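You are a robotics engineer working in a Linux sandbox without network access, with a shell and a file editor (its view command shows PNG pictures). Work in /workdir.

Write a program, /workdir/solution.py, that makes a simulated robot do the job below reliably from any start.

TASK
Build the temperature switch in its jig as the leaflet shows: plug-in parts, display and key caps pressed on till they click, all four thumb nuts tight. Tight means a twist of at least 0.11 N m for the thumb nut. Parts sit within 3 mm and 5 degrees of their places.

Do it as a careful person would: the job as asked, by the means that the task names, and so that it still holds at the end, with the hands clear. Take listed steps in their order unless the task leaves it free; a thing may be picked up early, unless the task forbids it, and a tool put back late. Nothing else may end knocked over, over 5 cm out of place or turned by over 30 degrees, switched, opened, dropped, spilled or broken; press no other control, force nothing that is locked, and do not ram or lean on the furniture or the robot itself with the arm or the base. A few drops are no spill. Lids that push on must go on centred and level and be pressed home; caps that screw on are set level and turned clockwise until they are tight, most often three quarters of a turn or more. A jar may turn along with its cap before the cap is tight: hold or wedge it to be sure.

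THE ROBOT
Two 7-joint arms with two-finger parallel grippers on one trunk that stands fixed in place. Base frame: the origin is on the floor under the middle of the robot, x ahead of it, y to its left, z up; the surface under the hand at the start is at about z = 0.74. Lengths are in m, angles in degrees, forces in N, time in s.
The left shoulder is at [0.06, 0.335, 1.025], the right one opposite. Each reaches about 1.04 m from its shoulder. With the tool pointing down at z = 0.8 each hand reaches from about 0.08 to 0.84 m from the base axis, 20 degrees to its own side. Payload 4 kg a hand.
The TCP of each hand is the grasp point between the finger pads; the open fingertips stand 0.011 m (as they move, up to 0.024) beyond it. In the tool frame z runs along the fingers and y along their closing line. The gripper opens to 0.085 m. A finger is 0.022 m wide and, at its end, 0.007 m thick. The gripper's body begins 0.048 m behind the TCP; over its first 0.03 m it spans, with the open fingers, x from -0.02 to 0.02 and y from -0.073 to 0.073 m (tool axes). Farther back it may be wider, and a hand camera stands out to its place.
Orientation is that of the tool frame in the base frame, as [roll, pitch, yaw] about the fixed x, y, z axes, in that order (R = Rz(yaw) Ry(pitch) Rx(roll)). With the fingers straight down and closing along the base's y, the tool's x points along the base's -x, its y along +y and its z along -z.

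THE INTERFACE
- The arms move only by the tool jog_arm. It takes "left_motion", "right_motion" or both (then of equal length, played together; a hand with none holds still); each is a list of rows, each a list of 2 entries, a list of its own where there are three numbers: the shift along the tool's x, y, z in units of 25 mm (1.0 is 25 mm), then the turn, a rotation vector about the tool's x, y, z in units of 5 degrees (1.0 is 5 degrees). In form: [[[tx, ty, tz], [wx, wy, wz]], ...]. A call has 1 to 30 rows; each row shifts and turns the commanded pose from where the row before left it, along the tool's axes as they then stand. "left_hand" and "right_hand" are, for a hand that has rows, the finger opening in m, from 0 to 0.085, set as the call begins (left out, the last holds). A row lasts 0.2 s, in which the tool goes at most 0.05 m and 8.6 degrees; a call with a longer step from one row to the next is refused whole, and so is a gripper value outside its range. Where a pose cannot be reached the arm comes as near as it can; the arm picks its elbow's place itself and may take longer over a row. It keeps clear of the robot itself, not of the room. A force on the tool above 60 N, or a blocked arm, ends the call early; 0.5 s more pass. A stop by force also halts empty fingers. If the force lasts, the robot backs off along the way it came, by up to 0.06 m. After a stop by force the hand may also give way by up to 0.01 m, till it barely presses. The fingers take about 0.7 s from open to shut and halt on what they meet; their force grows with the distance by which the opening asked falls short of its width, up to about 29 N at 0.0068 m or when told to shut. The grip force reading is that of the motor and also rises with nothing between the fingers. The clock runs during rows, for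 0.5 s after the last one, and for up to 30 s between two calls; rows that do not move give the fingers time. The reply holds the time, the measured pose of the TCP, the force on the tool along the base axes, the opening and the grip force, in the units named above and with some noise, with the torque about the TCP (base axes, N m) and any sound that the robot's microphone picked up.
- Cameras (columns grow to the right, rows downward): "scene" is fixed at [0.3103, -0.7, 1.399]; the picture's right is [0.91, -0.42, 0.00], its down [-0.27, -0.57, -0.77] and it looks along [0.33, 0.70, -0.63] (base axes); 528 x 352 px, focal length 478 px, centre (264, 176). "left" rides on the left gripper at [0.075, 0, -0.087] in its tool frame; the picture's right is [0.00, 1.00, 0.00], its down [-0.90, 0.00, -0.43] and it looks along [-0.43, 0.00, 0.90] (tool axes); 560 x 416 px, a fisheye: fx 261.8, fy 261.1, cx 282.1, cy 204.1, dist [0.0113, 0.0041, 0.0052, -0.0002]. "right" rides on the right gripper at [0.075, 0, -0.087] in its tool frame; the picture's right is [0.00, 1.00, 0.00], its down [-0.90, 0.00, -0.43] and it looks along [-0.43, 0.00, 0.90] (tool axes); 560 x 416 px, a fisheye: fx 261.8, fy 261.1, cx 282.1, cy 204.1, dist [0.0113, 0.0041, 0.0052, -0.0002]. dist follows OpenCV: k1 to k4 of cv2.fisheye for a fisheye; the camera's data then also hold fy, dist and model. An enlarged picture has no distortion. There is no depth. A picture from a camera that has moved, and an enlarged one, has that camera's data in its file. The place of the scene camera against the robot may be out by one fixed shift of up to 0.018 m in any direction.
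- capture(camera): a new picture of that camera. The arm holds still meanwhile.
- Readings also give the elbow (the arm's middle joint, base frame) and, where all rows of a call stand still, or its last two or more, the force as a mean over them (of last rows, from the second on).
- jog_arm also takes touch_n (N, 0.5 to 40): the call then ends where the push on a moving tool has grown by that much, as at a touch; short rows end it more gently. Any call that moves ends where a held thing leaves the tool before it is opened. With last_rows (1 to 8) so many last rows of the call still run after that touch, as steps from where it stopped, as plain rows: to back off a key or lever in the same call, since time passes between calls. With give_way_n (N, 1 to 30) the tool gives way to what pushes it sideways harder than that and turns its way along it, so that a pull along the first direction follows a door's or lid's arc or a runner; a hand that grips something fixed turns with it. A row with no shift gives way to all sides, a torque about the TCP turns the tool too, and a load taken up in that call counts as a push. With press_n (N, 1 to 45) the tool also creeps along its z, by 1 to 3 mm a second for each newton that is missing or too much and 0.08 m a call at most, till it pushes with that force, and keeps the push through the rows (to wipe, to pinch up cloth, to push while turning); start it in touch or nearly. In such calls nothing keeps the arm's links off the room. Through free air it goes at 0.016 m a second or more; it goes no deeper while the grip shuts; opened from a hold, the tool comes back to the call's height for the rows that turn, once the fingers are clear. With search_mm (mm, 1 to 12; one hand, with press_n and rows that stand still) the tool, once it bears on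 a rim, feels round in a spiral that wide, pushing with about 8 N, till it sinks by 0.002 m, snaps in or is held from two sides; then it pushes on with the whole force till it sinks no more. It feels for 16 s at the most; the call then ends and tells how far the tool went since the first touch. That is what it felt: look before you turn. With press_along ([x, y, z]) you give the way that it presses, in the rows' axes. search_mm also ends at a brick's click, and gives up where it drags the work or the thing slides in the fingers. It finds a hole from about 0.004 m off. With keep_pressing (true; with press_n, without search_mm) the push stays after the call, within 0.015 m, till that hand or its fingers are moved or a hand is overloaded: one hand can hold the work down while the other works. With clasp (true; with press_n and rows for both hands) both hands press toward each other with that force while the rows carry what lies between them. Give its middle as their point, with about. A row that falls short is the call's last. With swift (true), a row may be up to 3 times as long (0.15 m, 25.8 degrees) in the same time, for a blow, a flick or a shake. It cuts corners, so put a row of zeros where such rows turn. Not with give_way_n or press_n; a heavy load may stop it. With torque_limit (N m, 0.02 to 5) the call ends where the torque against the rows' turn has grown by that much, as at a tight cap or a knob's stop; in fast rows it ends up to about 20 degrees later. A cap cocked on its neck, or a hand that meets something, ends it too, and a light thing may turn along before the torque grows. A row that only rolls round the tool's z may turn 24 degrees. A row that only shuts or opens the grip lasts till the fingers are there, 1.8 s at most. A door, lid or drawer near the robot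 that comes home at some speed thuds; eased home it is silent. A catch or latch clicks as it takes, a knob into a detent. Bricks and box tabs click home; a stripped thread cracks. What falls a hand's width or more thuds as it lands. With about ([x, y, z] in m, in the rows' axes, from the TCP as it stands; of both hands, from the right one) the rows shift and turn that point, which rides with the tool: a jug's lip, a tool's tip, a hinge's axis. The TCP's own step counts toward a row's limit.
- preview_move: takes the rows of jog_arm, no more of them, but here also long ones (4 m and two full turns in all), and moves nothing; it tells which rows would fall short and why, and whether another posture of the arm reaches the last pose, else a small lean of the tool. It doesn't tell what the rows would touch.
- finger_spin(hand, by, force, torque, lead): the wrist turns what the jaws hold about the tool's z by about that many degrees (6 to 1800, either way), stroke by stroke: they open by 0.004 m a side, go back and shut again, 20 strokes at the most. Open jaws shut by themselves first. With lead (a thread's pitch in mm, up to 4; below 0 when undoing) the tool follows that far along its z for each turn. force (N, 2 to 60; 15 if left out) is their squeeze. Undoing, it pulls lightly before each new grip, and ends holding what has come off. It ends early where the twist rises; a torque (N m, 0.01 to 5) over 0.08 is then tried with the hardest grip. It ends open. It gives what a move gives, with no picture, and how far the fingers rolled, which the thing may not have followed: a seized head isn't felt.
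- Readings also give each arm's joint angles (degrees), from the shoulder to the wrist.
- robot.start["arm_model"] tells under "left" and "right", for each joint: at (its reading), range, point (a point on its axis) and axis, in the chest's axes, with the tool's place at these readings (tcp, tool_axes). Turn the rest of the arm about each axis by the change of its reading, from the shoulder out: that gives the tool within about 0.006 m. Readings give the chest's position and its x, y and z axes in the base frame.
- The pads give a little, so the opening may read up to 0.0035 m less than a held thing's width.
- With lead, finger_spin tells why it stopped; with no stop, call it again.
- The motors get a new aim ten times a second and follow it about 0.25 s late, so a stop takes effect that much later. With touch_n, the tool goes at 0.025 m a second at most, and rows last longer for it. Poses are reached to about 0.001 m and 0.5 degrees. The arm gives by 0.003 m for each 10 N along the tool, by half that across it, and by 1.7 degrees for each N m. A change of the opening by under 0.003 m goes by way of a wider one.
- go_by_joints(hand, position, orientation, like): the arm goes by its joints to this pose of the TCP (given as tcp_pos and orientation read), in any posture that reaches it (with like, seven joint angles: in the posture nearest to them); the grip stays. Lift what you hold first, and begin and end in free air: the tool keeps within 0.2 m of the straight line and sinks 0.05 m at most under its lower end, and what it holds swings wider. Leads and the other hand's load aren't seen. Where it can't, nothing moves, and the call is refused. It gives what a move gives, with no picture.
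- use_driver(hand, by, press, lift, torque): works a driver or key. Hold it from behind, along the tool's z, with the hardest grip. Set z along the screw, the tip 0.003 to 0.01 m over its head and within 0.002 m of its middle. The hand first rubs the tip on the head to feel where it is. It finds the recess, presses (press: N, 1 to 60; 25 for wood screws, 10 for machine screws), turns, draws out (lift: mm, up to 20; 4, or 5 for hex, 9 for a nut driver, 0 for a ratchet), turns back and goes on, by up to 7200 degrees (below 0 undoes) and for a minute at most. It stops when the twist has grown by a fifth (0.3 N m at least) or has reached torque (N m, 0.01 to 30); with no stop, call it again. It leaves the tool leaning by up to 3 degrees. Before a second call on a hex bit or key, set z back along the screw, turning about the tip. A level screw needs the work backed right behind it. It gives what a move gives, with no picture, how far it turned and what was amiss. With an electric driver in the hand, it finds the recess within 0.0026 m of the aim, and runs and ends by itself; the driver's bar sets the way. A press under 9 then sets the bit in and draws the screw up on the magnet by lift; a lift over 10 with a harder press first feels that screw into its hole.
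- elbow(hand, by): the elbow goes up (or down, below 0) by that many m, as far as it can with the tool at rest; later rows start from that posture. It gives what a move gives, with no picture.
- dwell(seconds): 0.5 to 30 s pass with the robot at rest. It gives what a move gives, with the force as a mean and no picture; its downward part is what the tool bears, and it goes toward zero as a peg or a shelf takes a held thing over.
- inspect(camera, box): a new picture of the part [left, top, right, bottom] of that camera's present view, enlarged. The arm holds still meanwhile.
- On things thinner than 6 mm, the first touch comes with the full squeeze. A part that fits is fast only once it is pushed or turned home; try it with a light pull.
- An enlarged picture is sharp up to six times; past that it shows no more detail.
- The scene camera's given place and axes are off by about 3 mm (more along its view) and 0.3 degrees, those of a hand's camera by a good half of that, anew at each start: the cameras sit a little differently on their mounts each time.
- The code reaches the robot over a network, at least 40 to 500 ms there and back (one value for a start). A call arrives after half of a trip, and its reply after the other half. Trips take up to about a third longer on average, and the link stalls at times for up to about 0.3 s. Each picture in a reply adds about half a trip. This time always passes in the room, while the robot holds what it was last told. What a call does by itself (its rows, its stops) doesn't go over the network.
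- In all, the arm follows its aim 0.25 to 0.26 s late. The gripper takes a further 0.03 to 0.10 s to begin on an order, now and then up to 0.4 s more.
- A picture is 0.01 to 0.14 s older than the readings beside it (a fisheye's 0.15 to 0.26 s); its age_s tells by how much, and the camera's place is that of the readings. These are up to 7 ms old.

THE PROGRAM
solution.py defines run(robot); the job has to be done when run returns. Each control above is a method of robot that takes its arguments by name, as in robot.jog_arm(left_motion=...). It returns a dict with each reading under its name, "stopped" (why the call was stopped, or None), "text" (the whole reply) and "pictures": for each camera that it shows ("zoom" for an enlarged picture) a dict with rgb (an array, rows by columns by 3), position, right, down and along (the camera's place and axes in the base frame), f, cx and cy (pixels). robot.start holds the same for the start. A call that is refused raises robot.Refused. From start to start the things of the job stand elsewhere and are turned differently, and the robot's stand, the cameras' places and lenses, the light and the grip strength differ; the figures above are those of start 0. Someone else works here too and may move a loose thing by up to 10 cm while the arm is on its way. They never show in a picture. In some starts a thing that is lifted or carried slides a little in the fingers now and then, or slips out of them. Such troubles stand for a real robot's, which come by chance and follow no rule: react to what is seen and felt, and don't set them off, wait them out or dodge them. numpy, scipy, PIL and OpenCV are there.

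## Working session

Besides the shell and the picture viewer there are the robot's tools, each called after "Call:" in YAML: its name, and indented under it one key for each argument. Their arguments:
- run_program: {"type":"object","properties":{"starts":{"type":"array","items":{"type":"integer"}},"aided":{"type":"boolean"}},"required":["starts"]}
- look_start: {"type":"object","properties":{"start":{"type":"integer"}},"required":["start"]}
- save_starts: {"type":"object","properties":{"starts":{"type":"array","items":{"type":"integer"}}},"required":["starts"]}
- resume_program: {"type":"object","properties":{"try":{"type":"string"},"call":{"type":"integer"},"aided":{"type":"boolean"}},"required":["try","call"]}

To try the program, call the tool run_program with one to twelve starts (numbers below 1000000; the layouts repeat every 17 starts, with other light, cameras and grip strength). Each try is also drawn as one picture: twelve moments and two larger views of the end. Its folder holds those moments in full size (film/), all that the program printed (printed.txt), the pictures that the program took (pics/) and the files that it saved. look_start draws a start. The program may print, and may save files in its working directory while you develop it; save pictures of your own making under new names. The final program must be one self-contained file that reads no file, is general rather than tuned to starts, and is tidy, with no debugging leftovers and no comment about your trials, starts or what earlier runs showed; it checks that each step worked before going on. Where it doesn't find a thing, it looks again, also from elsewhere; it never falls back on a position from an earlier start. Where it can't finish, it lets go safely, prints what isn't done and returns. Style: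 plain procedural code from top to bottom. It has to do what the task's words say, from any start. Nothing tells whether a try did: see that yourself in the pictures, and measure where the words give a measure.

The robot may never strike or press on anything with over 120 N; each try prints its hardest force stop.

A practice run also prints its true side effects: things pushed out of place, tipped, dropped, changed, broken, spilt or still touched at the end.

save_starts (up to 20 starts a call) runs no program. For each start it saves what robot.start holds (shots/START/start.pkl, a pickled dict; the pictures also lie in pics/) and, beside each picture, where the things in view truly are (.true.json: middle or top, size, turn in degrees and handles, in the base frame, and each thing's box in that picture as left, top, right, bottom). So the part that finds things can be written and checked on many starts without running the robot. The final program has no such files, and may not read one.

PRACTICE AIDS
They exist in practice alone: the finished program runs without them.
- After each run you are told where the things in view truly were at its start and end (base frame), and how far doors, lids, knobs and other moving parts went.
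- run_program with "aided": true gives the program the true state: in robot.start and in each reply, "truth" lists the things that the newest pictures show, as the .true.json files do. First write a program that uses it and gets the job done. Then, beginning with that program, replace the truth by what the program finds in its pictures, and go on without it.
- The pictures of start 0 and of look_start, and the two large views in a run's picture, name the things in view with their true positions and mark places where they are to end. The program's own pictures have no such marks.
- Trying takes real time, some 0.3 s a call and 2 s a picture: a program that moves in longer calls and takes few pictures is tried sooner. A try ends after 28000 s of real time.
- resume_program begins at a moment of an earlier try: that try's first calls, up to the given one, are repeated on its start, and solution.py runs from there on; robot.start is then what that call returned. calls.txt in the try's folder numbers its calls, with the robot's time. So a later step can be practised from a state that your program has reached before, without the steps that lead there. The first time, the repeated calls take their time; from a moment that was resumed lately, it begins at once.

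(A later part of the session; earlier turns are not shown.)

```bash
        move(hand, placed(tool(hand)[:3, 3] + Z * (step.entry + 10 - height()), goal(0)), step=5, rest=3)
    return False


def tighten(hand):
    """Spins the held nut down its stud. Tells whether the twist rose to a tight one."""
    jog(hand, [STILL] * 3, press_n=4)
    for _ in range(5):
        S.reply = S.robot.finger_spin(hand=hand, by=1080, force=20, torque=0.15, lead=0.7)
        S.aim[hand] = tool(hand)
        if S.reply['stopped']:
            return 'torque asked' in S.reply['stopped']
    return False


def check_assembly(hand, step):
    """Measures the assembly anew. Gives the part's pose if it is seen on or near its place, and whether it sits right."""
    part = MODELS[step.name]
    views = close_views(hand, S.jig[:3, 3] + 20 * Z, 80)
    for name in ['studs'] + list(S.hosts)[1:][-1:]:
        S.hosts[name] = fit(MODELS[name], views, S.hosts[name], (0.5, 0.5, 0 if name == 'studs' else 0.3, 0, 0, 0.5), (1.0, 0.7, 0.4, 0.3))
    place = S.hosts[step.host] @ step.offset
    guesses = [shift(Z * lift) @ place for lift in np.arange(0, step.entry + 3, 1.5)]
    _, share, pose = best_fit(part, views, guesses, 3, (9, 9, 9, 6, 6, 0 if part.round else 6))
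    if share < 0.35:
        return None, False
    error = inverse(place) @ pose
    good = np.linalg.norm(middle_of(part, pose) - middle_of(part, place)) < 1.8 and tilt_of(error) < (1.5 if part.large else 5)
    if good:
        S.built.append((part, pose))
        S.assembly_views = views
        if 'board' in step.name:
            S.hosts[step.name] = fit(part, views, placed(pose[:3, 3], place), LEVEL)
    return pose, good


def do_step(step):
    """Finds the part, brings it into reach and upright if need be, fits it and checks it. Tells whether it sits."""
    part, hint, failed = MODELS[step.name], None, []
    for _ in range(10):
        place = S.hosts[step.host] @ step.offset
        thing = find(step.name, place[:3, 3], hint)
        if thing is None:
            return False
        hint = middle_of(part, thing.pose)
        grasp = choose_grasp(part, thing.pose, place, failed)
        if grasp is None:
            return False
        hand = grasp.hand
        if not pick_up(thing, grasp):
            failed.append(grasp.pose @ inverse(grasp.held))
            if S.held is not None:
                let_go(hand)
            move(hand, above(S.aim[hand]), step=20, rest=0)
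        elif grasp.rest is not None:
            hint = set_down(hand, grasp.rest, place)
        elif not insert(hand, step, place):
            hint = set_down(hand, np.eye(4), place)
        else:
            tight = step.name != 'nut' or holding(hand) and tighten(hand)
            let_go(hand, 5 if step.name != 'nut' else 3.5)
            pose, good = check_assembly(hand, step)
            if good:
                return tight
            hint = place[:3, 3] + Z * part.size[2] if pose is None else middle_of(part, pose)
    return False


def start(robot):
    S.robot, S.reply, S.aim, S.working, S.held, S.clicked = robot, robot.start, {}, 'right', None, False
    S.aim = {hand: tool(hand) for hand in SIDE}
    S.mount, S.cast = {hand: np.eye(4) for hand in SIDE}, {hand: np.zeros(2) for hand in SIDE}
    S.mat, S.wall_distance = 740 + MAT_THICKNESS, np.full(MAP_SHAPE, 1e3, np.float32)
    S.jig, S.hosts, S.built, S.blobs, S.left_behind, S.assembly_views = None, {}, [], [], [], []
    take_turn('left')


def run(robot):
    start(robot)
    to_do = list(LEAFLET)
    if set_up():
        while to_do and do_step(to_do[0]):
            to_do.pop(0)
    park(S.working)
    print('Not done: ' + ', '.join(step.name for step in to_do) if to_do else 'The temperature switch is built.')
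EOF
cat > dev/hook.py <<'EOF'


# ======== dev hook
import pickle as _pk, sys as _sys, traceback as _tb, time as _time
np.set_printoptions(precision=2, suppress=True, linewidth=220)
_LOG = open('log.txt', 'w', buffering=1); _CALLS = []
def _say(*a): print(*a, file=_LOG)
def _pp(T):
    if T is None: return 'None'
    return f"{T[:3,3].round(2)} tilt {angle_between(Z,T[:3,2]):.1f} yaw {np.degrees(np.arctan2(T[1,0],T[0,0])):.1f}"
def _tp(T):
    l, y = lean_and_yaw(T); return f"{T[:3,3].round(2)} lean {l[:2].round(1)} yaw {y:.1f}"
class _Proxy:
    def __init__(self, r): self.r = r; self.start = r.start; self.Refused = r.Refused; self.n = _N0; self.truth = []
    def __getattr__(self, name):
        def f(**k):
            rep = getattr(self.r, name)(**k); self.n += 1
            keep = {a: b for a, b in rep.items() if a not in ('pictures', 'text')}
            if name == 'inspect': keep['pic'] = {a: b for a, b in rep['pictures']['zoom'].items() if a != 'rgb'}; self.truth = rep.get('truth', [])
            _CALLS.append((self.n, name, k, keep))
            if name != 'inspect':
                h = k.get('hand') or ('left' if 'left_motion' in k else 'right'); rows = len(k.get(h + '_motion', []))
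                opt = {a: (round(b * 1000, 1) if a.endswith('_hand') else b) for a, b in k.items() if not a.endswith('motion') and a != 'hand'}
                T = shift(np.array(rep[h + '_tcp_pos']) * 1000); T[:3, :3] = Rotation.from_euler('xyz', rep[h + '_orientation'], degrees=True).as_matrix()
                extra = {a: b for a, b in rep.items() if not a.startswith(('left', 'right', 'chest')) and a not in ('text', 't', 'pictures', 'truth', 'stopped', 'arm_model')}
                _say(f"    #{self.n} t{rep['t']:.0f} {h[0]} r{rows} {opt or ''} {_tp(T)} F{rep[h+'_ft_force']} w{rep[h+'_opening']*1000:.1f} j{rep[h+'_joint angles'][5:]}", rep['stopped'] or '', extra or '')
            else: _say(f"    #{self.n} look")
            return rep
        return f
def _wrap(name, show):
    g = globals()[name]
    def f(*a, **k):
        t = _time.process_time(); r = g(*a, **k)
        try: _say(f"  {name} [{_time.process_time()-t:.1f}s]", show(r, *a, **k))
        except Exception as e: _say('show failed', name, repr(e))
        return r
    globals()[name] = f
def _true(P):
    T = [t for t in S.robot.truth if np.linalg.norm(np.array(t['centre']) * 1000 - P) < 14]
    return ' TRUE ' + str([(t['name'], (np.array(t['centre']) * 1000 - P).round(1).tolist(), t['yaw'], t.get('tilt')) for t in T]) if T else ''
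_wrap('identify', lambda r, names, views, place, levels: f"{names} {len(views)}v at {place} -> {r[1]} {r[0]:.2f} {_pp(r[2])}")
_wrap('examine', lambda r, name, *a: f"{name} -> " + (f"{r.name} {_pp(r.pose)}" + _true(middle_of(MODELS[r.name], r.pose)) if r else 'NONE'))
_wrap('choose_grasp', lambda r, *a: f"{r.hand} cost {r.cost:.1f} {'direct' if r.rest is None else 'FETCH up ' + str(r.rest[2,:3])} gap {r.gap:.0f} {_tp(r.pose @ inverse(r.held))}" if r else 'NONE')
_wrap('choose_spot', lambda r, *a: f"{_tp(r[0])} rise {r[1]:.1f}")
_wrap('pick_up', lambda r, *a: f"{r} " + (_pp(S.held.pose) if S.held else ''))
_wrap('measure_in_hand', lambda r, h: f"{r} {_pp(S.held.pose)} agree {_AG[-1]}" + _true(middle_of(S.held.part, tool(h) @ S.held.pose)))
_wrap('insert', lambda r, h, st, place: f"{r} clicked {S.clicked} err {((tool(h) @ S.held.pose)[:3,3] - place[:3,3])}")
_wrap('tighten', lambda r, h: r)
_wrap('chart', lambda r, v: sorted((b.colour, int(b.area), int(b.place[0]), int(b.place[1])) for b in S.blobs))
_wrap('check_assembly', lambda r, h, st: f"{st.name} good {r[1]} " + (f"err {_pp(inverse(S.hosts[st.host] @ st.offset) @ r[0])}" + _true(middle_of(MODELS[st.name], r[0])) if r[0] is not None else 'NOT SEEN') + ' | ' + ' | '.join(f'{k} {_pp(v)}' for k, v in S.hosts.items()))
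_wrap('set_up', lambda r: f"{_pp(S.jig)} " + str({h: np.hstack([m[:3, 3], rotation_of(m)]).round(2).tolist() for h, m in S.mount.items()}))
_AG = []; _ag = agreement
def agreement(*a):
    r = _ag(*a); _AG.append(round(float(r[0] / r[1]), 2)); return r
_do = do_step
def do_step(step):
    i = [k for k, s in enumerate(LEAFLET) if s is step][0]
    if i >= _STOP: return False
    _say(f"STEP {i} {step.name} call {S.robot.n} t {S.reply['t']}")
    names = {id(m): n for n, m in MODELS.items()}
    state = {k: v for k, v in vars(S).items() if k not in ('robot', 'reply')}; state['built'] = [(names[id(p)], T) for p, T in S.built]
    state['blobs'] = [SimpleNamespace(**{**vars(b), 'view': None}) for b in S.blobs]
    state['assembly_views'] = [SimpleNamespace(**{**vars(v), 'tones': v.tones.astype(np.float16)}) for v in S.assembly_views]; state['wall_distance'] = S.wall_distance.astype(np.float16)
    import gzip
    _pk.dump((S.robot.n, state), gzip.open(f'state{i}.pkl.gz', 'wb', 1))
    r = _do(step); _say(f"END {i} {step.name} {r}"); return r
_run = run
def run(robot):
    robot = _Proxy(robot)
    try:
        if _RESUME:
            import gzip
            n, state = _pk.load(gzip.open(f'/workdir/runs/{_RESUME[0]}/state{_RESUME[1]}.pkl.gz')); vars(S).update(state)
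            S.built = [(MODELS[a], T) for a, T in S.built]; S.wall_distance = S.wall_distance.astype(np.float32)
            for v in S.assembly_views: v.tones = v.tones.astype(np.float32)
            S.robot = robot; robot.n = n + 1; S.reply = robot.r.dwell(seconds=0.5)
            for step in LEAFLET[_RESUME[1]:]:
                if not do_step(step): print('failed', step.name); break
            park(S.working)
        else: _run(robot)
    except Exception:
        _say(_tb.format_exc()); print('EXC', _tb.format_exc().splitlines()[-1])
    _pk.dump(_CALLS, open('calls.pkl', 'wb'))
EOF
cat > dev/build.py <<'EOF'
"""build.py [final | STOP [RUN STEP]]"""
import sys,glob
core=''.join(open(f).read() for f in sorted(glob.glob('/workdir/src/*.py')))
a=sys.argv[1:]
if a and a[0]=='final': out=core
else:
    out=core+f"\n_STOP={int(a[0]) if a else 99}; _N0=0; _RESUME={(a[1],int(a[2])) if len(a)>2 else None}\n"+open('/workdir/dev/hook.py').read()
open('/workdir/solution.py','w').write(out); compile(out,'solution.py','exec'); print(len(core.splitlines()),'lines')
EOF
python3 dev/build.py; df -h /workdir | tail -1; python3 -m pyflakes solution.py 2>&1 | head
```

```text
1224 lines
/dev/vda        252G  1.7G   80G   3% /
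python3.13: No module named pyflakes
```

```bash
cd /workdir && ls -la . src dev runs | head -100 && wc -l src/*.py && cat src/a_motion.py
```

```text
.:
total 104
drwxr-xr-x  8 agent agent  4096 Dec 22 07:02 .
drwxr-xr-x 22 root  root   4096 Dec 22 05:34 ..
drwxr-xr-x  3 agent agent  4096 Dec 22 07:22 dev
drwxr-xr-x  2 agent agent  4096 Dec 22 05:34 pics
drwxr-xr-x 24 agent agent  4096 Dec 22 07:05 runs
drwxr-xr-x 19 agent agent  4096 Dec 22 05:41 shots
-rw-r--r--  1 agent agent 67035 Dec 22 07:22 solution.py
drwxr-xr-x  2 agent agent  4096 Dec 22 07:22 src
drwxr-xr-x  3 agent agent  4096 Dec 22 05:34 start0

dev:
total 80
drwxr-xr-x 3 agent agent 4096 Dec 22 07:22 .
drwxr-xr-x 8 agent agent 4096 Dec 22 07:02 ..
drwxr-xr-x 2 agent agent 4096 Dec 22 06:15 __pycache__
-rw-r--r-- 1 agent agent 2563 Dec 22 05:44 base.py
-rw-r--r-- 1 agent agent  450 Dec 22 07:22 build.py
-rw-r--r-- 1 agent agent 2249 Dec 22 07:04 collect.py
-rw-r--r-- 1 agent agent 4557 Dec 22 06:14 exp.py
-rw-r--r-- 1 agent agent 4694 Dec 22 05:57 fit0.py
-rw-r--r-- 1 agent agent 5667 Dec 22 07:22 hook.py
-rw-r--r-- 1 agent agent 2402 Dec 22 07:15 lib.py
-rw-r--r-- 1 agent agent  701 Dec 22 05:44 mont.py
-rw-r--r-- 1 agent agent 2278 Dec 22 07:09 stat0.py
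-rw-r--r-- 1 agent agent  659 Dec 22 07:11 t1.py
-rw-r--r-- 1 agent agent 1103 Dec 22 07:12 t2.py
-rw-r--r-- 1 agent agent 1064 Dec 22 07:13 t3.py
-rw-r--r-- 1 agent agent 1333 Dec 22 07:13 t4.py
-rw-r--r-- 1 agent agent  925 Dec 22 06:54 truths.py

runs:
total 96
drwxr-xr-x 24 agent agent 4096 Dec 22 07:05 .
drwxr-xr-x  8 agent agent 4096 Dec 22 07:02 ..
drwxr-xr-x  4 agent agent 4096 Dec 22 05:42 002_start0
drwxr-xr-x  4 agent agent 4096 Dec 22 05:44 003_start0
drwxr-xr-x  4 agent agent 4096 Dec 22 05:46 004_start0
drwxr-xr-x  4 agent agent 4096 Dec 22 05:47 005_start0
drwxr-xr-x  4 agent agent 4096 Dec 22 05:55 006_start8
drwxr-xr-x  4 agent agent 4096 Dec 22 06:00 007_start8
drwxr-xr-x  4 agent agent 4096 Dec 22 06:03 008_start8
drwxr-xr-x  4 agent agent 4096 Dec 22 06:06 009_start9
drwxr-xr-x  4 agent agent 4096 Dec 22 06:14 010_start8
drwxr-xr-x  4 agent agent 4096 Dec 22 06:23 011_start8
drwxr-xr-x  4 agent agent 4096 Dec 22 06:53 012_start8
drwxr-xr-x  4 agent agent 4096 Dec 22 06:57 013_start0
drwxr-xr-x  4 agent agent 4096 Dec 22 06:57 013_start3
drwxr-xr-x  4 agent agent 4096 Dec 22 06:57 013_start5
drwxr-xr-x  4 agent agent 4096 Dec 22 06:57 013_start6
drwxr-xr-x  4 agent agent 4096 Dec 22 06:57 013_start7
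drwxr-xr-x  4 agent agent 4096 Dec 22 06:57 013_start9
drwxr-xr-x  4 agent agent 4096 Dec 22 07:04 014_start20
drwxr-xr-x  4 agent agent 4096 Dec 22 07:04 014_start22
drwxr-xr-x  4 agent agent 4096 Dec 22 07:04 014_start23
drwxr-xr-x  4 agent agent 4096 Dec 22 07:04 014_start24
drwxr-xr-x  4 agent agent 4096 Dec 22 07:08 015_start20

src:
total 76
drwxr-xr-x 2 agent agent  4096 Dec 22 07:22 .
drwxr-xr-x 8 agent agent  4096 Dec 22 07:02 ..
-rw-r--r-- 1 agent agent  7797 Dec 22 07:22 a_motion.py
-rw-r--r-- 1 agent agent  7864 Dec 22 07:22 b_models.py
-rw-r--r-- 1 agent agent 12158 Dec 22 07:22 c_vision.py
-rw-r--r-- 1 agent agent  7153 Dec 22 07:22 d_survey.py
-rw-r--r-- 1 agent agent  7620 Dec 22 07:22 e_find.py
-rw-r--r-- 1 agent agent  9914 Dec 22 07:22 f_grasp.py
-rw-r--r-- 1 agent agent  8831 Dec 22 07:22 g_work.py
  210 src/a_motion.py
  141 src/b_models.py
  224 src/c_vision.py
  135 src/d_survey.py
  149 src/e_find.py
  170 src/f_grasp.py
  195 src/g_work.py
 1224 total
"""Builds the temperature switch in its jig, step by step as the leaflet shows.

Lengths are in mm and angles in degrees. Poses are 4 x 4 matrices in the base frame. A part's own frame has its origin
in the middle of its foot, X along the case to the right, Y to the back and Z up.
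"""
from itertools import product
from types import SimpleNamespace

import cv2
import numpy as np
from scipy.optimize import least_squares
from scipy.spatial.transform import Rotation

SIDE = {'left': 1, 'right': -1}
X, Y, Z = np.eye(3)
DOWN = np.diag([-1., 1., -1., 1.])
STILL = [[0, 0, 0], [0, 0, 0]]
UPPER_ARM, FOREARM, WRIST_TO_TCP, LONGEST_REACH = 420.8, 314.4, 309.5, 727
S = SimpleNamespace()


# ---------------------------------------------------------------- poses

def unit(v):
    return v / np.maximum(np.linalg.norm(v, axis=-1, keepdims=True), 1e-9)


def shift(*v):
    pose = np.eye(4)
    pose[:3, 3] = np.hstack(v)
    return pose


def turn(rotation_vector):
    pose = np.eye(4)
    pose[:3, :3] = cv2.Rodrigues(np.radians(np.asarray(rotation_vector, float)))[0]
    return pose


def inverse(pose):
    return np.linalg.inv(pose)


def carry(pose, points):
    return np.asarray(points, float) @ pose[:3, :3].T + pose[:3, 3]


def placed(position, pose):
    """The orientation of pose at another position."""
    return shift(position - pose[:3, 3]) @ pose


def rotation_of(pose):
    return np.degrees(Rotation.from_matrix(pose[:3, :3]).as_rotvec())


def angle_between(a, b):
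    return np.degrees(np.arccos(np.clip(np.dot(unit(a), unit(b)), -1, 1)))


def swing(a, b):
    """The shortest rotation vector that takes direction a to direction b."""
    return unit(np.cross(a, b)) * angle_between(a, b)


def pointing_down(position, yaw):
    return shift(position) @ turn(Z * yaw) @ DOWN


# ---------------------------------------------------------------- arms

def tool(hand):
    pose = shift(np.array(S.reply[hand + '_tcp_pos']) * 1000)
    pose[:3, :3] = Rotation.from_euler('xyz', S.reply[hand + '_orientation'], degrees=True).as_matrix()
    return pose


def opening(hand):
    return S.reply[hand + '_opening'] * 1000


def tip_length(width):
    """How far the fingertips stand beyond the TCP at this opening."""
    return np.interp(width, [0, 24, 38, 51, 70, 85], [24.5, 24.3, 23.0, 21.0, 16.7, 11.4])


def shoulder(hand):
    return np.array([60, 335 * SIDE[hand], 1025.])


def posture(hand, poses, swivel=30):
    """Distance from shoulder to wrist, bend of the wrist and roll of the hand, for one pose or a stack of them."""
    arm = poses[..., :3, 3] - WRIST_TO_TCP * poses[..., :3, 2] - shoulder(hand)
    reach = np.linalg.norm(arm, axis=-1, keepdims=True)
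    along = arm / reach
    across = unit(np.cross(Z, along))
    outward = np.cos(np.radians(swivel)) * np.cross(along, across) + np.sin(np.radians(swivel)) * SIDE[hand] * across
    part = np.minimum((reach ** 2 + UPPER_ARM ** 2 - FOREARM ** 2) / (2 * reach), UPPER_ARM)
    forearm = unit(arm - part * along - np.sqrt(UPPER_ARM ** 2 - part ** 2) * outward)
    x, y, z = np.einsum('...ij,...i->j...', poses[..., :3, :3], forearm)
    return reach[..., 0], np.degrees(np.arccos(z)), -np.degrees(np.arctan2(SIDE[hand] * y, x))


def reachable(hand, poses):
    """Whether the arm gets there clear of its joint limits, wherever it puts its elbow."""
    good = True
    for swivel in (10, 60):
        reach, bend, roll = posture(hand, poses, swivel)
        good = good & (reach < LONGEST_REACH) & (reach > 420) & (bend > 22) & (bend < 110) & (abs(roll) < 158)
    return good


def lean_and_yaw(pose):
    lean = swing(-Z, pose[:3, 2])
    upright = turn(-lean) @ pose
    return lean, np.degrees(np.arctan2(-upright[1, 0], -upright[0, 0]))


def rows_between(hand, start, goal, step):
    """Rows of jog_arm along a straight line, easing in and out; the hand rolls the way round that its last joint allows."""
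    (lean, yaw), (goal_lean, goal_yaw) = lean_and_yaw(start), lean_and_yaw(goal)
    way, roll = goal[:3, 3] - start[:3, 3], (goal_yaw - yaw + 180) % 360 - 180
    if abs(roll) > 25:
        by_joint = SIDE[hand] * (posture(hand, start)[2] - posture(hand, goal)[2])
        roll += 360 * round((by_joint - roll) / 360)
    size = max(np.linalg.norm(way) / step, (abs(roll) + np.linalg.norm(goal_lean - lean)) / 8.3)
    if size < 1e-4:
        return []
    count = int(size) + 3 if size > 0.1 else 1
    pace = np.minimum(np.minimum(np.arange(count) + 1, count - np.arange(count)), 3)
    rows, last = [], start
    for t in np.cumsum(pace) / pace.sum():
        pose = shift(start[:3, 3] + way * t) @ turn(lean + (goal_lean - lean) * t) @ turn(Z * (yaw + roll * t)) @ DOWN
        change, last = inverse(last) @ pose, pose
        rows.append([(change[:3, 3] / 25).tolist(), (rotation_of(change) / 5).tolist()])
    return rows


def jog(hand, rows, width=None, **options):
    """Plays the rows and tells whether they ran to their end."""
    if width is not None:
        options[hand + '_hand'] = float(np.clip(width, 0, 85)) / 1000
    for first in range(0, len(rows), 30):
        S.reply = S.robot.jog_arm(**{hand + '_motion': rows[first:first + 30]}, **options)
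        S.clicked |= any(sound in str(S.reply.get('heard')) for sound in ('snap', 'click'))
        if S.reply['stopped']:
            break
    if S.reply['stopped'] or 'press_n' in options:
        S.aim[hand] = tool(hand)
    return not S.reply['stopped']


def move(hand, *goals, step=45, rest=1, width=None, **options):
    """Goes through the poses in straight lines and tells whether the last one was reached."""
    rows, last = [], S.aim[hand]
    for goal in goals:
        rows, last = rows + rows_between(hand, last, goal, step), goal
    if not jog(hand, rows + [STILL] * rest, width, **options):
        return False
    error = inverse(last) @ tool(hand)
    arrived = np.linalg.norm(error[:3, 3]) < 6 and np.linalg.norm(rotation_of(error)) < 3
    S.aim[hand] = last @ shift(0.3 * error[:3, 3]) @ turn(0.3 * rotation_of(error)) if arrived else tool(hand)
    return arrived


def settle(hand, goal, within):
    """Corrects the sideways error that the joints' friction leaves."""
    for _ in range(6):
        error = (inverse(goal) @ tool(hand))[:2, 3]
        if np.linalg.norm(error) < within or not move(hand, goal @ shift(-0.3 * error, 0), rest=2):
            return


def above(pose, hang=25):
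    """Backed off along the fingers till a load that hangs that far under the TCP clears the studs."""
    return pose @ shift(Z * max(0, S.mat + 66 + hang - pose[2, 3]) / pose[2, 2])


def hang_of(pose):
    if S.held is None:
        return 25
    return max(25, pose[2, 3] - carry(pose @ S.held.pose, corners_of(S.held.part))[:, 2].min())


def drawn_in(hand, pose):
    """Drawn toward the robot till it is within reach and the hand can turn there, clear of leaflet and bins."""
    for _ in range(40):
        if posture(hand, pose)[0] < LONGEST_REACH and (map_at(S.wall_distance, pose[:3, 3]) > 85 or pose[2, 3] > S.mat + 200):
            break
        pose = shift(5 * unit(np.array([500, 100 * SIDE[hand]]) - pose[:2, 3]), 0) @ pose
    return pose


def travel(hand, goal, **options):
    """Up, across and down to the goal."""
    start, end = (above(pose, hang_of(pose)) for pose in (S.aim[hand], goal))
    return move(hand, start, drawn_in(hand, start), drawn_in(hand, end), end, goal, **options)


def park(hand):
    start = above(S.aim[hand])
    rest = pointing_down([430, 400 * SIDE[hand], 1020], 90 * SIDE[hand])
    return move(hand, start, placed(np.maximum(drawn_in(hand, start)[:3, 3], [0, -1000, S.mat + 160]), start), rest)


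def take_turn(hand):
    """Only one hand at a time is over the table."""
    if S.working not in (hand, None):
        park(S.working)
    S.working = hand
```

```bash
cd /workdir && cat src/b_models.py src/c_vision.py
```

```text
# ---------------------------------------------------------------- shapes of the parts
# An edge sample is a row: point, direction, the normals of the two faces that meet there, radius of the rounding, length.

SQUARE = ((-1, -1), (1, -1), (1, 1), (-1, 1))


def line(start, end, normal_a=Z, normal_b=Z, radius=0.0):
    start, end = np.array(start, float), np.array(end, float)
    length = np.linalg.norm(end - start)
    count = int(np.clip(length / 1.2, 2, 14))
    return [[*(start + (end - start) * (i + 0.5) / count), *unit(end - start), *normal_a, *normal_b, radius, length / count]
            for i in range(count)]


def ring(x, y, z, diameter, normal=Z, rounding=None):
    """A printed circle or a hole; with a rounding, the rim of a cylinder."""
    count = int(np.clip(diameter * 2.6, 8, 28))
    inset = rounding or 0
    spokes = [np.array([np.cos(a), np.sin(a), 0]) for a in np.arange(count) * 2 * np.pi / count]
    return [[*([x, y, z] + spoke * (diameter / 2 - inset) - normal * inset), *np.cross(Z, spoke), *normal,
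             *(spoke if rounding else normal), inset, np.pi * diameter / count] for spoke in spokes]


def polygon(corners, normal=Z):
    return [row for a, b in zip(corners, corners[1:] + corners[:1]) for row in line(a, b, normal, normal)]


def rectangle(x, y, z, length, width, normal=Z):
    return polygon([(x + i * length / 2, y + j * width / 2, z) for i, j in SQUARE], normal)


def stroke(z, *points):
    """Both sides of a printed line."""
    rows = []
        a, b = np.array([*a, z]), np.array([*b, z])
        aside = 0.36 * unit(np.cross(Z, b - a))
        rows += line(a + aside, b + aside) + line(a - aside, b - aside)
    return rows


def shaft(x, y, low, high, diameter):
    """The two sides of a cylinder, wherever it is seen from."""
    return line((x, y, low), (x, y, high), 0 * Z, 0 * Z, diameter / 2) + line((x, y, high), (x, y, low), 0 * Z, 0 * Z, diameter / 2)


def block(size, rounding=0.5):
    half, rows = np.array(size) / 2 - rounding, []
    for (along, a, b), i, j in product(((X, Y, Z), (Y, Z, X), (Z, X, Y)), (1, -1), (1, -1)):
        middle = Z * size[2] / 2 + (i * a + j * b) * half
        rows += line(middle - along * half, middle + along * half, i * a, j * b, rounding)
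    return rows


def cylinder(size, rounding=0.5):
    return shaft(0, 0, 0.5, size[2] - rounding, size[0]) + ring(0, 0, size[2], size[0], Z, rounding) + ring(0, 0, 0, size[0], -Z, 0.5)


def model(colour, area, size, shape, marks=(), rounding=0.5, **traits):
    """area: of its patch of colour from above. tips: height of the fingertips over its foot when it is fitted.
    spots: points and their colours. either_way: may be fitted turned end for end. reversible: also upside down."""
    usual = dict(colour=colour, area=area, size=np.array(size, float), round=shape is cylinder, large=size[0] > 100,
                 edges=np.array((shape(size, rounding) if shape else []) + list(marks)),
                 spots=[(np.array(size) * (0.25 * i, 0.25 * j, 0.6), colour) for i, j in SQUARE],
                 either_way=shape is cylinder, reversible=False)
    return SimpleNamespace(**{**usual, **traits})


def corners_of(part):
    return np.array(list(product((-0.5, 0.5), (-0.5, 0.5), (0, 1)))) * part.size


def middle_of(part, pose):
    return carry(pose, Z * part.size[2] / 2)


def at_each(places, make):
    return [row for x, y in places for row in make(x, y)]


STUDS = [(52, 20.5), (-52, -20.5), (-52, 20.5), (52, -20.5)]
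STUD_TOP = 45.9
KEYS = {'green': (34, -11.5), 'yellow': (34, 11.5), 'blue': (-34, -11.5), 'red': (-34, 11.5)}
BOARD = (rectangle(0, 0, 1.6, 115.5, 50.75) + rectangle(0, 0, 0, 115.5, 50.75, -Z)
         + at_each(STUDS, lambda x, y: ring(x, y, 1.6, 5.4) + ring(x, y, 0, 5.4, -Z)))

MODELS = {
    'jig': model('dark', 7500, (144.4, 79.5, STUD_TOP), None,
                 rectangle(0, 0, -2, 144.4, 79.5) + polygon([(-8.2, -14, 0), (0, -24.2, 0), (8.2, -14, 0)])
                 + at_each(STUDS, lambda x, y: shaft(x, y, 8, 44, 4) + ring(x, y, STUD_TOP, 1.9)),
                 spots=[((0, -18, 0), 'white'), ((0, 18, 0), 'dark'), ((0, 35, -2), 'wood')]),
    'studs': model(None, 0, (108, 45, STUD_TOP), None, at_each(STUDS, lambda x, y: shaft(x, y, 32, 44, 4) + ring(x, y, STUD_TOP, 1.9))),
    'power board': model('green', 6300, (115.5, 50.75, 1.6), None,
                         BOARD + rectangle(-35, 0, 6.7, 20.06, 23.55) + rectangle(-11, 0, 6.7, 10.14, 23.55)
                         + ring(11, 0, 6.7, 17.07) + rectangle(35, 0, 6.7, 16.6, 24.55),
                         spots=[((30 * i, 19 * j, 1.6), 'green') for i, j in SQUARE], tips=-2.5),
    'display board': model('red', 6300, (115.5, 50.75, 1.6), None,
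                           BOARD + rectangle(0, 0, 5.8, 48.5, 28.5)
                           + at_each(KEYS.values(), lambda x, y: rectangle(x, y, 4.9, 10.75, 10.75)),
                           spots=[((x + 3.8 * i, y + 3.8 * j, 4.9), colour) for colour, (x, y) in KEYS.items() for i, j in SQUARE],
                           tips=-2.5),
    'cover': model('dark', 10500, (123.6, 58.7, 41), block,
                   rectangle(0, 0, 41, 51.2, 31.3) + at_each(STUDS, lambda x, y: ring(x, y, 41, 5.1))
                   + at_each(KEYS.values(), lambda x, y: ring(x, y, 41, 17.66) + ring(x, y, 41, 14.3)),
                   spots=[((x + 5.65 * i, y + 5.65 * j, 41), colour) for colour, (x, y) in KEYS.items() for i, j in SQUARE],
                   tips=24),
    'connector': model('green', 390, (12, 20, 16), block,
                       at_each([(0, 5), (0, -5)], lambda x, y: ring(x, y, 16.3, 3.9)
                               + polygon([(6.1, y + i * 1.8, 10.1 + j * 2) for i, j in SQUARE], X)), tips=7),
    'buzzer': model('dark', 190, (12, 12, 15), cylinder, ring(0, 0, 15, 2.4), tips=7),
    'fuse': model('orange', 160, (5.8, 19, 18), block, rectangle(0, 5.95, 18, 1.6, 3) + rectangle(0, -5.95, 18, 1.6, 3),
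                  tips=7.5, either_way=True),
    'relay': model('blue', 400, (15.5, 19, 16.5), block,
                   stroke(16.5, (-3.65, 1.6), (-3.65, -1.3)) + stroke(16.5, (-4.9, -1.65), (0.45, -1.65))
                   + stroke(16.5, (-1.7, -1.2), (-0.05, 0.6), (-0.8, 1.4)) + stroke(16.5, (2.45, 1.55), (3.7, -1.7), (5.05, 1.55)),
                   tips=7),
    'pillar': model('white', 90, (10, 10, 22), cylinder, ring(0, 0, 22, 4.7) + ring(0, 0, 0, 4.7, -Z),
                    spots=[((0, 0, 11), 'pale')], tips=12, reversible=True),
    'display': model('blue', 800, (44, 24, 11.5), block, rectangle(0, 0, 11.5, 39, 19.2), tips=5.7, either_way=True),
    'nut': model('yellow', 205, (15, 15, 12), cylinder, ring(0, 0, 12, 4.6) + ring(0, 0, 0, 4.6, -Z), 0.1, tips=6.5, reversible=True),
    **{colour + ' cap': model(colour, 145, (10.8, 10.8, 12), cylinder, ring(0, 0, 0, 4, -Z), 1, tips=3) for colour in KEYS},
}


def seat(name, host, x, y, z, entry, closing=0):
    """A part's place on its host. entry: how far over that place it first meets the host. closing: turn of the grip."""
    return SimpleNamespace(name=name, host=host, offset=shift(x, y, z) @ turn(Z * closing), entry=entry, clicks=host != 'studs')


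LEAFLET = [
    seat('power board', 'studs', 0, 0, 5.4, STUD_TOP - 5.4),
    *[seat(name, 'power board', x, 0, 1.6, 5.1) for name, x in (('connector', 35), ('buzzer', 11), ('fuse', -11), ('relay', -35))],
    *[seat('pillar', 'studs', x, y, 7, STUD_TOP - 7, 45 * np.sign(x * y)) for x, y in STUDS],
    seat('display board', 'studs', 0, 0, 29, STUD_TOP - 29),
    *[seat(colour + ' cap', 'display board', x, y, 5.4, 4) for colour, (x, y) in KEYS.items()],
    seat('display', 'display board', 0, 0, 1.6, 4.2),
    seat('cover', 'studs', 0, 0, 0, STUD_TOP),
    *[seat('nut', 'studs', x, y, 41, STUD_TOP - 41, 45 * np.sign(x * y)) for x, y in STUDS],
]


# ---------------------------------------------------------------- pictures

CAMERA_ON_TOOL = shift(75, 0, -86.5) @ turn(Y * -25.5) @ turn(Z * 90)


def view_of(hand, picture):
    axes = np.array([picture['right'], picture['down'], picture['along']]).T
    camera = shift(np.array(picture['position']) * 1000)
    camera[:3, :3] = Rotation.from_matrix(axes).as_matrix()
    tones = np.log(cv2.GaussianBlur(picture['rgb'].astype(np.float32), (0, 0), 0.9) + 12)
    return SimpleNamespace(hand=hand, camera=camera, f=picture['f'], centre=np.array([picture['cx'], picture['cy']]) - 0.5, tones=tones)


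def look(hand, point, radius):
    """An enlarged picture of what lies within radius of the point."""
    ray = carry(inverse(tool(hand) @ CAMERA_ON_TOOL), point)
    middle = np.array([282, 204]) + 262 * np.radians(angle_between(Z, ray)) * unit(ray[:2])
    half = max(46, 262 * np.arctan(radius / np.linalg.norm(ray)))
    middle = np.clip(middle, 10, [550, 406])
    box = np.clip([*(middle - half), *(middle + half)], 0, [560, 416, 560, 416])
    return view_of(hand, S.robot.inspect(camera=hand, box=[int(v) for v in box])['pictures']['zoom'])


def camera_of(view):
    return view.camera @ S.mount[view.hand]


def pixels(view, points, to_camera=None):
    seen = carry(inverse(camera_of(view)) if to_camera is None else to_camera, points)
    return view.centre + view.f * seen[..., :2] / np.maximum(seen[..., 2:], 1)


def sample(view, places):
    places = places.astype(np.float32)
    return cv2.remap(view.tones, places[..., 0], places[..., 1], cv2.INTER_LINEAR, borderMode=cv2.BORDER_REPLICATE)


def in_picture(view, places):
    return ((places > 3) & (places < np.array(view.tones.shape[1::-1]) - 4)).all(-1)


def from_above(view, corner, shape, cell):
    """The picture on a level grid that starts at corner (rows along x, columns along y), and where it has content."""
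    rows, columns = np.indices(shape)
    places = pixels(view, corner + cell * np.stack([rows, columns, 0 * rows], -1))
    blur = 0.4 * cell * view.f / (camera_of(view)[2, 3] - corner[2])
    soft = SimpleNamespace(tones=cv2.GaussianBlur(view.tones, (0, 0), max(blur, 0.3)))
    return sample(soft, places), in_picture(view, places)


def onto_level(view, points, z):
    """Where the camera's rays through the points meet the level z."""
    eye = camera_of(view)[:3, 3]
    return eye + (points - eye) * ((z - eye[2]) / (points[..., 2:] - eye[2]))


def colours(hand, tones, ground_light):
    """Masks of the colours that matter, with the camera's colour cast taken out."""
    red, blue = np.moveaxis(tones[..., ::2] - tones[..., 1:2] - S.cast[hand], -1, 0)
    light = tones.mean(-1) - ground_light
    grey = np.hypot(red, blue) < 0.11
    return {'blue': (blue - red > 0.28) & (blue > 0.11),
            'green': (red + blue < -0.14) & (red < -0.08),
            'red': (red > 0.27) & (blue > -0.45 * red),
            'orange': (red > 0.33) & (blue <= -0.45 * red) & (blue > -2.2 * red),
            'yellow': (blue < np.where(light > 0.25, -0.1, -0.38)) & (red > -0.08) & (blue <= -2.2 * red),
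            'white': grey & (light > 0.14),
            'dark': (np.hypot(red, blue) < 0.17) & (light < -0.42),
            'grey': grey,
            'pale': (np.hypot(red, blue) < 0.3) & (light > -1),
            'wood': (red > 0.09) & (red < 0.36) & (abs(blue + 1.3 * red) < 0.11)}


# ---------------------------------------------------------------- fitting a shape to pictures

def outline(part, pose, view):
    """The edges that the camera can see: points and directions in the part's frame, and their lengths as seen."""
    point, direction, normal_a, normal_b, radius, length = np.split(part.edges, [3, 6, 9, 12, 13], axis=1)
    ray = unit(carry(inverse(pose), camera_of(view)[:3, 3]) - point)
    facing_a, facing_b = (ray * normal_a).sum(1), (ray * normal_b).sum(1)
    across, outward = np.cross(direction, ray), unit(normal_a + normal_b)
    smooth = ~outward.any(1)
    side = np.where((across * outward).sum(1) < 0, -1, 1)[:, None]
    outward = np.where((smooth | (facing_a * facing_b < 0))[:, None], side * unit(across), outward)
    seen = smooth | (np.maximum(facing_a, facing_b) > 0.15)
    return (point + radius * outward)[seen], direction[seen], (length[:, 0] * np.linalg.norm(across, axis=1))[seen]


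def edge_maps(view, corner, count, cell):
    """How clearly an edge runs through each cell of a level grid, for eight directions."""
    tones, inside = from_above(view, corner, (count, count), cell)
    along_x, along_y = np.gradient(tones, axis=(0, 1))
    slopes = [np.linalg.norm(np.cos(a) * along_y - np.sin(a) * along_x, axis=2) for a in np.arange(8) * np.pi / 8]
    maps = []
    for k, slope in enumerate(slopes):
        sharp = np.maximum(slope - np.maximum(slopes[k - 4], cv2.GaussianBlur(slope, (0, 0), 3)), 0) ** 2
        maps.append(np.where(inside, cv2.dilate(sharp / (sharp + 0.025 ** 2), np.ones((3, 3))) - 0.4, 0).astype(np.float32))
    return maps


def search(part, views, guesses, span):
    """Slides each guess up to span along x and y to where the pictures show its edges best. Best first."""
    cell = max(0.4, part.size.max() / 110)
    middle = np.mean([middle_of(part, pose) for pose in guesses], axis=0)
    steps, margin = int(span / cell), int((0.6 * np.linalg.norm(part.size) + 15) / cell)
    corner = middle - (steps + margin) * cell * (X + Y)
    maps = [edge_maps(view, corner, 2 * (steps + margin) + 1, cell) for view in views]
    results = []
    for pose in guesses:
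        score = np.zeros((2 * steps + 1, 2 * steps + 1), np.float32)
        for view, edges in zip(views, maps):
            points, directions, lengths = outline(part, pose, view)
            start, end = (onto_level(view, carry(pose, p), middle[2]) for p in (points, points + 0.1 * directions))
            kinds = np.round(np.arctan2(*(end - start).T[1::-1]) * 8 / np.pi).astype(int) % 8
            cells = np.clip(np.round((start - corner)[:, :2] / cell).astype(int) - steps, 0, 2 * margin)
            for kind, (i, j), length in zip(kinds.tolist(), cells.tolist(), lengths.tolist()):
                score += length * edges[kind][i:i + len(score), j:j + len(score)]
        best = np.array(np.unravel_index(np.argmax(score), score.shape))
        results.append((score.max(), shift((best - steps) * cell, 0) @ pose))
    return sorted(results, key=lambda result: -result[0])


def match_edges(part, pose, view, reach):
    """Looks across each edge of the model, up to reach, for the nearest clear edge in the picture."""
    points, directions, lengths = outline(part, pose, view)
    places = pixels(view, carry(pose, points))
    along = unit(pixels(view, carry(pose, points + 0.1 * directions)) - places)
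    across = along[:, ::-1] * [-1, 1]
    scale = view.f / np.linalg.norm(camera_of(view)[:3, 3] - middle_of(part, pose))
    width = max(reach * scale, 1.5)
    offsets = np.arange(-round(2 * width) - 3, round(2 * width) + 4) / 2
    profile = sum(sample(view, (places + along * t)[:, None] + across[:, None] * offsets[:, None]) for t in (-2, 0, 2)) / 3
    slope, offsets = np.linalg.norm(profile[:, 2:] - profile[:, :-2], axis=2), offsets[2:-2]
    before, here, after = slope[:, :-2], slope[:, 1:-1], slope[:, 2:]
    clear = here ** 2 / (here ** 2 + 0.02 ** 2) * ((here >= before) & (here > after))
    pick = np.arange(len(points)), np.argmax(clear * here ** 0.5 * np.exp(-(offsets / width) ** 2), axis=1)
    bend = np.minimum((before - 2 * here + after)[pick], -1e-6)
    offset = offsets[pick[1]] + np.clip(0.25 * (before - after)[pick] / bend, -0.25, 0.25)
    lengths = lengths * in_picture(view, places)
    return SimpleNamespace(points=points, found=places + across * offset[:, None], across=across, scale=scale,
                           lengths=lengths, clear=clear[pick], error=offset / scale)


def nudge(part, pose, change):
    """The pose shifted along the part's axes and turned about its middle."""
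    return pose @ shift(Z * part.size[2] / 2 + change[:3]) @ turn(change[3:6]) @ shift(-Z * part.size[2] / 2)


FREE, LEVEL, FLAT = (9, 9, 9, 20, 20, 20), (9, 9, 9, 0, 0, 20), (9, 9, 0, 0, 0, 20)


def fit(part, views, pose, freedom=FREE, reaches=(1.5, 0.8, 0.4, 0.3), calibrate=False):
    """The pose that lays the model's edges on those of the pictures. With calibrate, corrects the cameras' mounts too."""
    hands = list(SIDE) if calibrate else []
    spread = np.hstack([freedom] + [(3, 3, 3, 0.4, 0.4, 0.4)] * len(hands))

    def apply(x):
        change = (x * spread).reshape(-1, 6)
        return nudge(part, start, change[0]), {**S.mount, **{h: shift(c[:3]) @ turn(c[3:]) for h, c in zip(hands, change[1:])}}

    def misfit(x):
        trial, mounts = apply(x)
        errors = [((pixels(v, m.points, inverse(v.camera @ mounts[v.hand]) @ trial) - m.found) * m.across).sum(1) / m.scale
                  for v, m in zip(views, matches)]
        return np.concatenate(errors)

    start, x = pose, np.zeros(len(spread))
    for reach in reaches:
        matches = [match_edges(part, pose, view, reach) for view in views]
        trust = np.concatenate([m.clear * np.minimum(m.lengths, 2) for m in matches])
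        slopes = np.array([misfit(x + 1e-3 * step) - misfit(x - 1e-3 * step) for step in np.eye(len(x))]).T / 2e-3
        for _ in range(4):
            errors = misfit(x)
            weighted = slopes.T * trust / (1 + (errors / (0.3 * reach)) ** 2) / 0.3 ** 2
            x = x - np.linalg.solve(weighted @ slopes + np.eye(len(x)), weighted @ errors + x)
        pose, S.mount = apply(x)
    return pose


def agreement(part, views, pose):
    """Length of the model's edges that the pictures show, and length of all that should be seen."""
    matches = [match_edges(part, pose, view, 0.4) for view in views]
    return (sum(m.lengths @ (m.clear * np.exp(-(m.error / max(0.3, 1.2 / m.scale)) ** 2)) for m in matches),
            sum(m.lengths.sum() for m in matches) + 1e-6)


def has_colours(part, views, pose):
    """The largest share of the part's spots that show their colour in one picture."""
    shares = []
    for view in views:
        tones = sample(view, pixels(view, carry(pose, [point for point, _ in part.spots]))[None])[0]
        masks = colours(view.hand, tones, np.percentile(view.tones[::8, ::8].mean(2), 65))
        shares.append(np.mean([masks[colour][i] for i, (_, colour) in enumerate(part.spots)]))
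    return max(shares)


def resting_poses(part, place, levels, lying):
    """The ways in which the part may rest at this place: upright, or else on any other face."""
    faces = [0 * X]
    if lying:
        faces = [X * 90, X * 180] if part.round else [X * 90, X * -90, Y * 90, Y * -90, X * 180]
    poses = []
    for face, level in product(faces, levels):
        height = abs(turn(face)[2, :3]) @ part.size / 2
        yaws = [0] if part.round and face[0] != 90 else np.arange(0, 360, 6 if part.size.max() < 30 else 4)
        poses += [shift(place[:2], level + height) @ turn(Z * yaw) @ turn(face) @ shift(-Z * part.size[2] / 2) for yaw in yaws]
    return poses


def best_fit(part, views, guesses, span, freedom=FREE):
    """Refines the best few guesses, each also turned end for end. Gives merit, share of edges seen and pose."""
    tried, results = [], []
    for _, pose in search(part, views, guesses, span):
        if len(tried) < 5 and all(abs(pose - other)[:3, :3].max() > 0.3 or abs(pose - other).max() > 3 for other in tried):
            tried.append(pose)
            pose = fit(part, views, pose, freedom, np.array([5, 3.5, 2, 1, 0.8]) * max(0.4, part.size.max() / 150))
            for flip in [0 * Z] + ([] if part.round else [Z * 180]) + ([X * 180, Y * 180] if freedom == FREE and not part.large else []):
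                twin = fit(part, views, nudge(part, pose, np.hstack([0 * Z, flip])), freedom, (0.4, 0.3))
                shown, expected = agreement(part, views, twin)
                if has_colours(part, views, twin) >= 0.5:
                    results.append((shown - 0.4 * expected, shown / expected, twin))
    return max(results, key=lambda result: result[0], default=(-np.inf, 0, guesses[0]))
```

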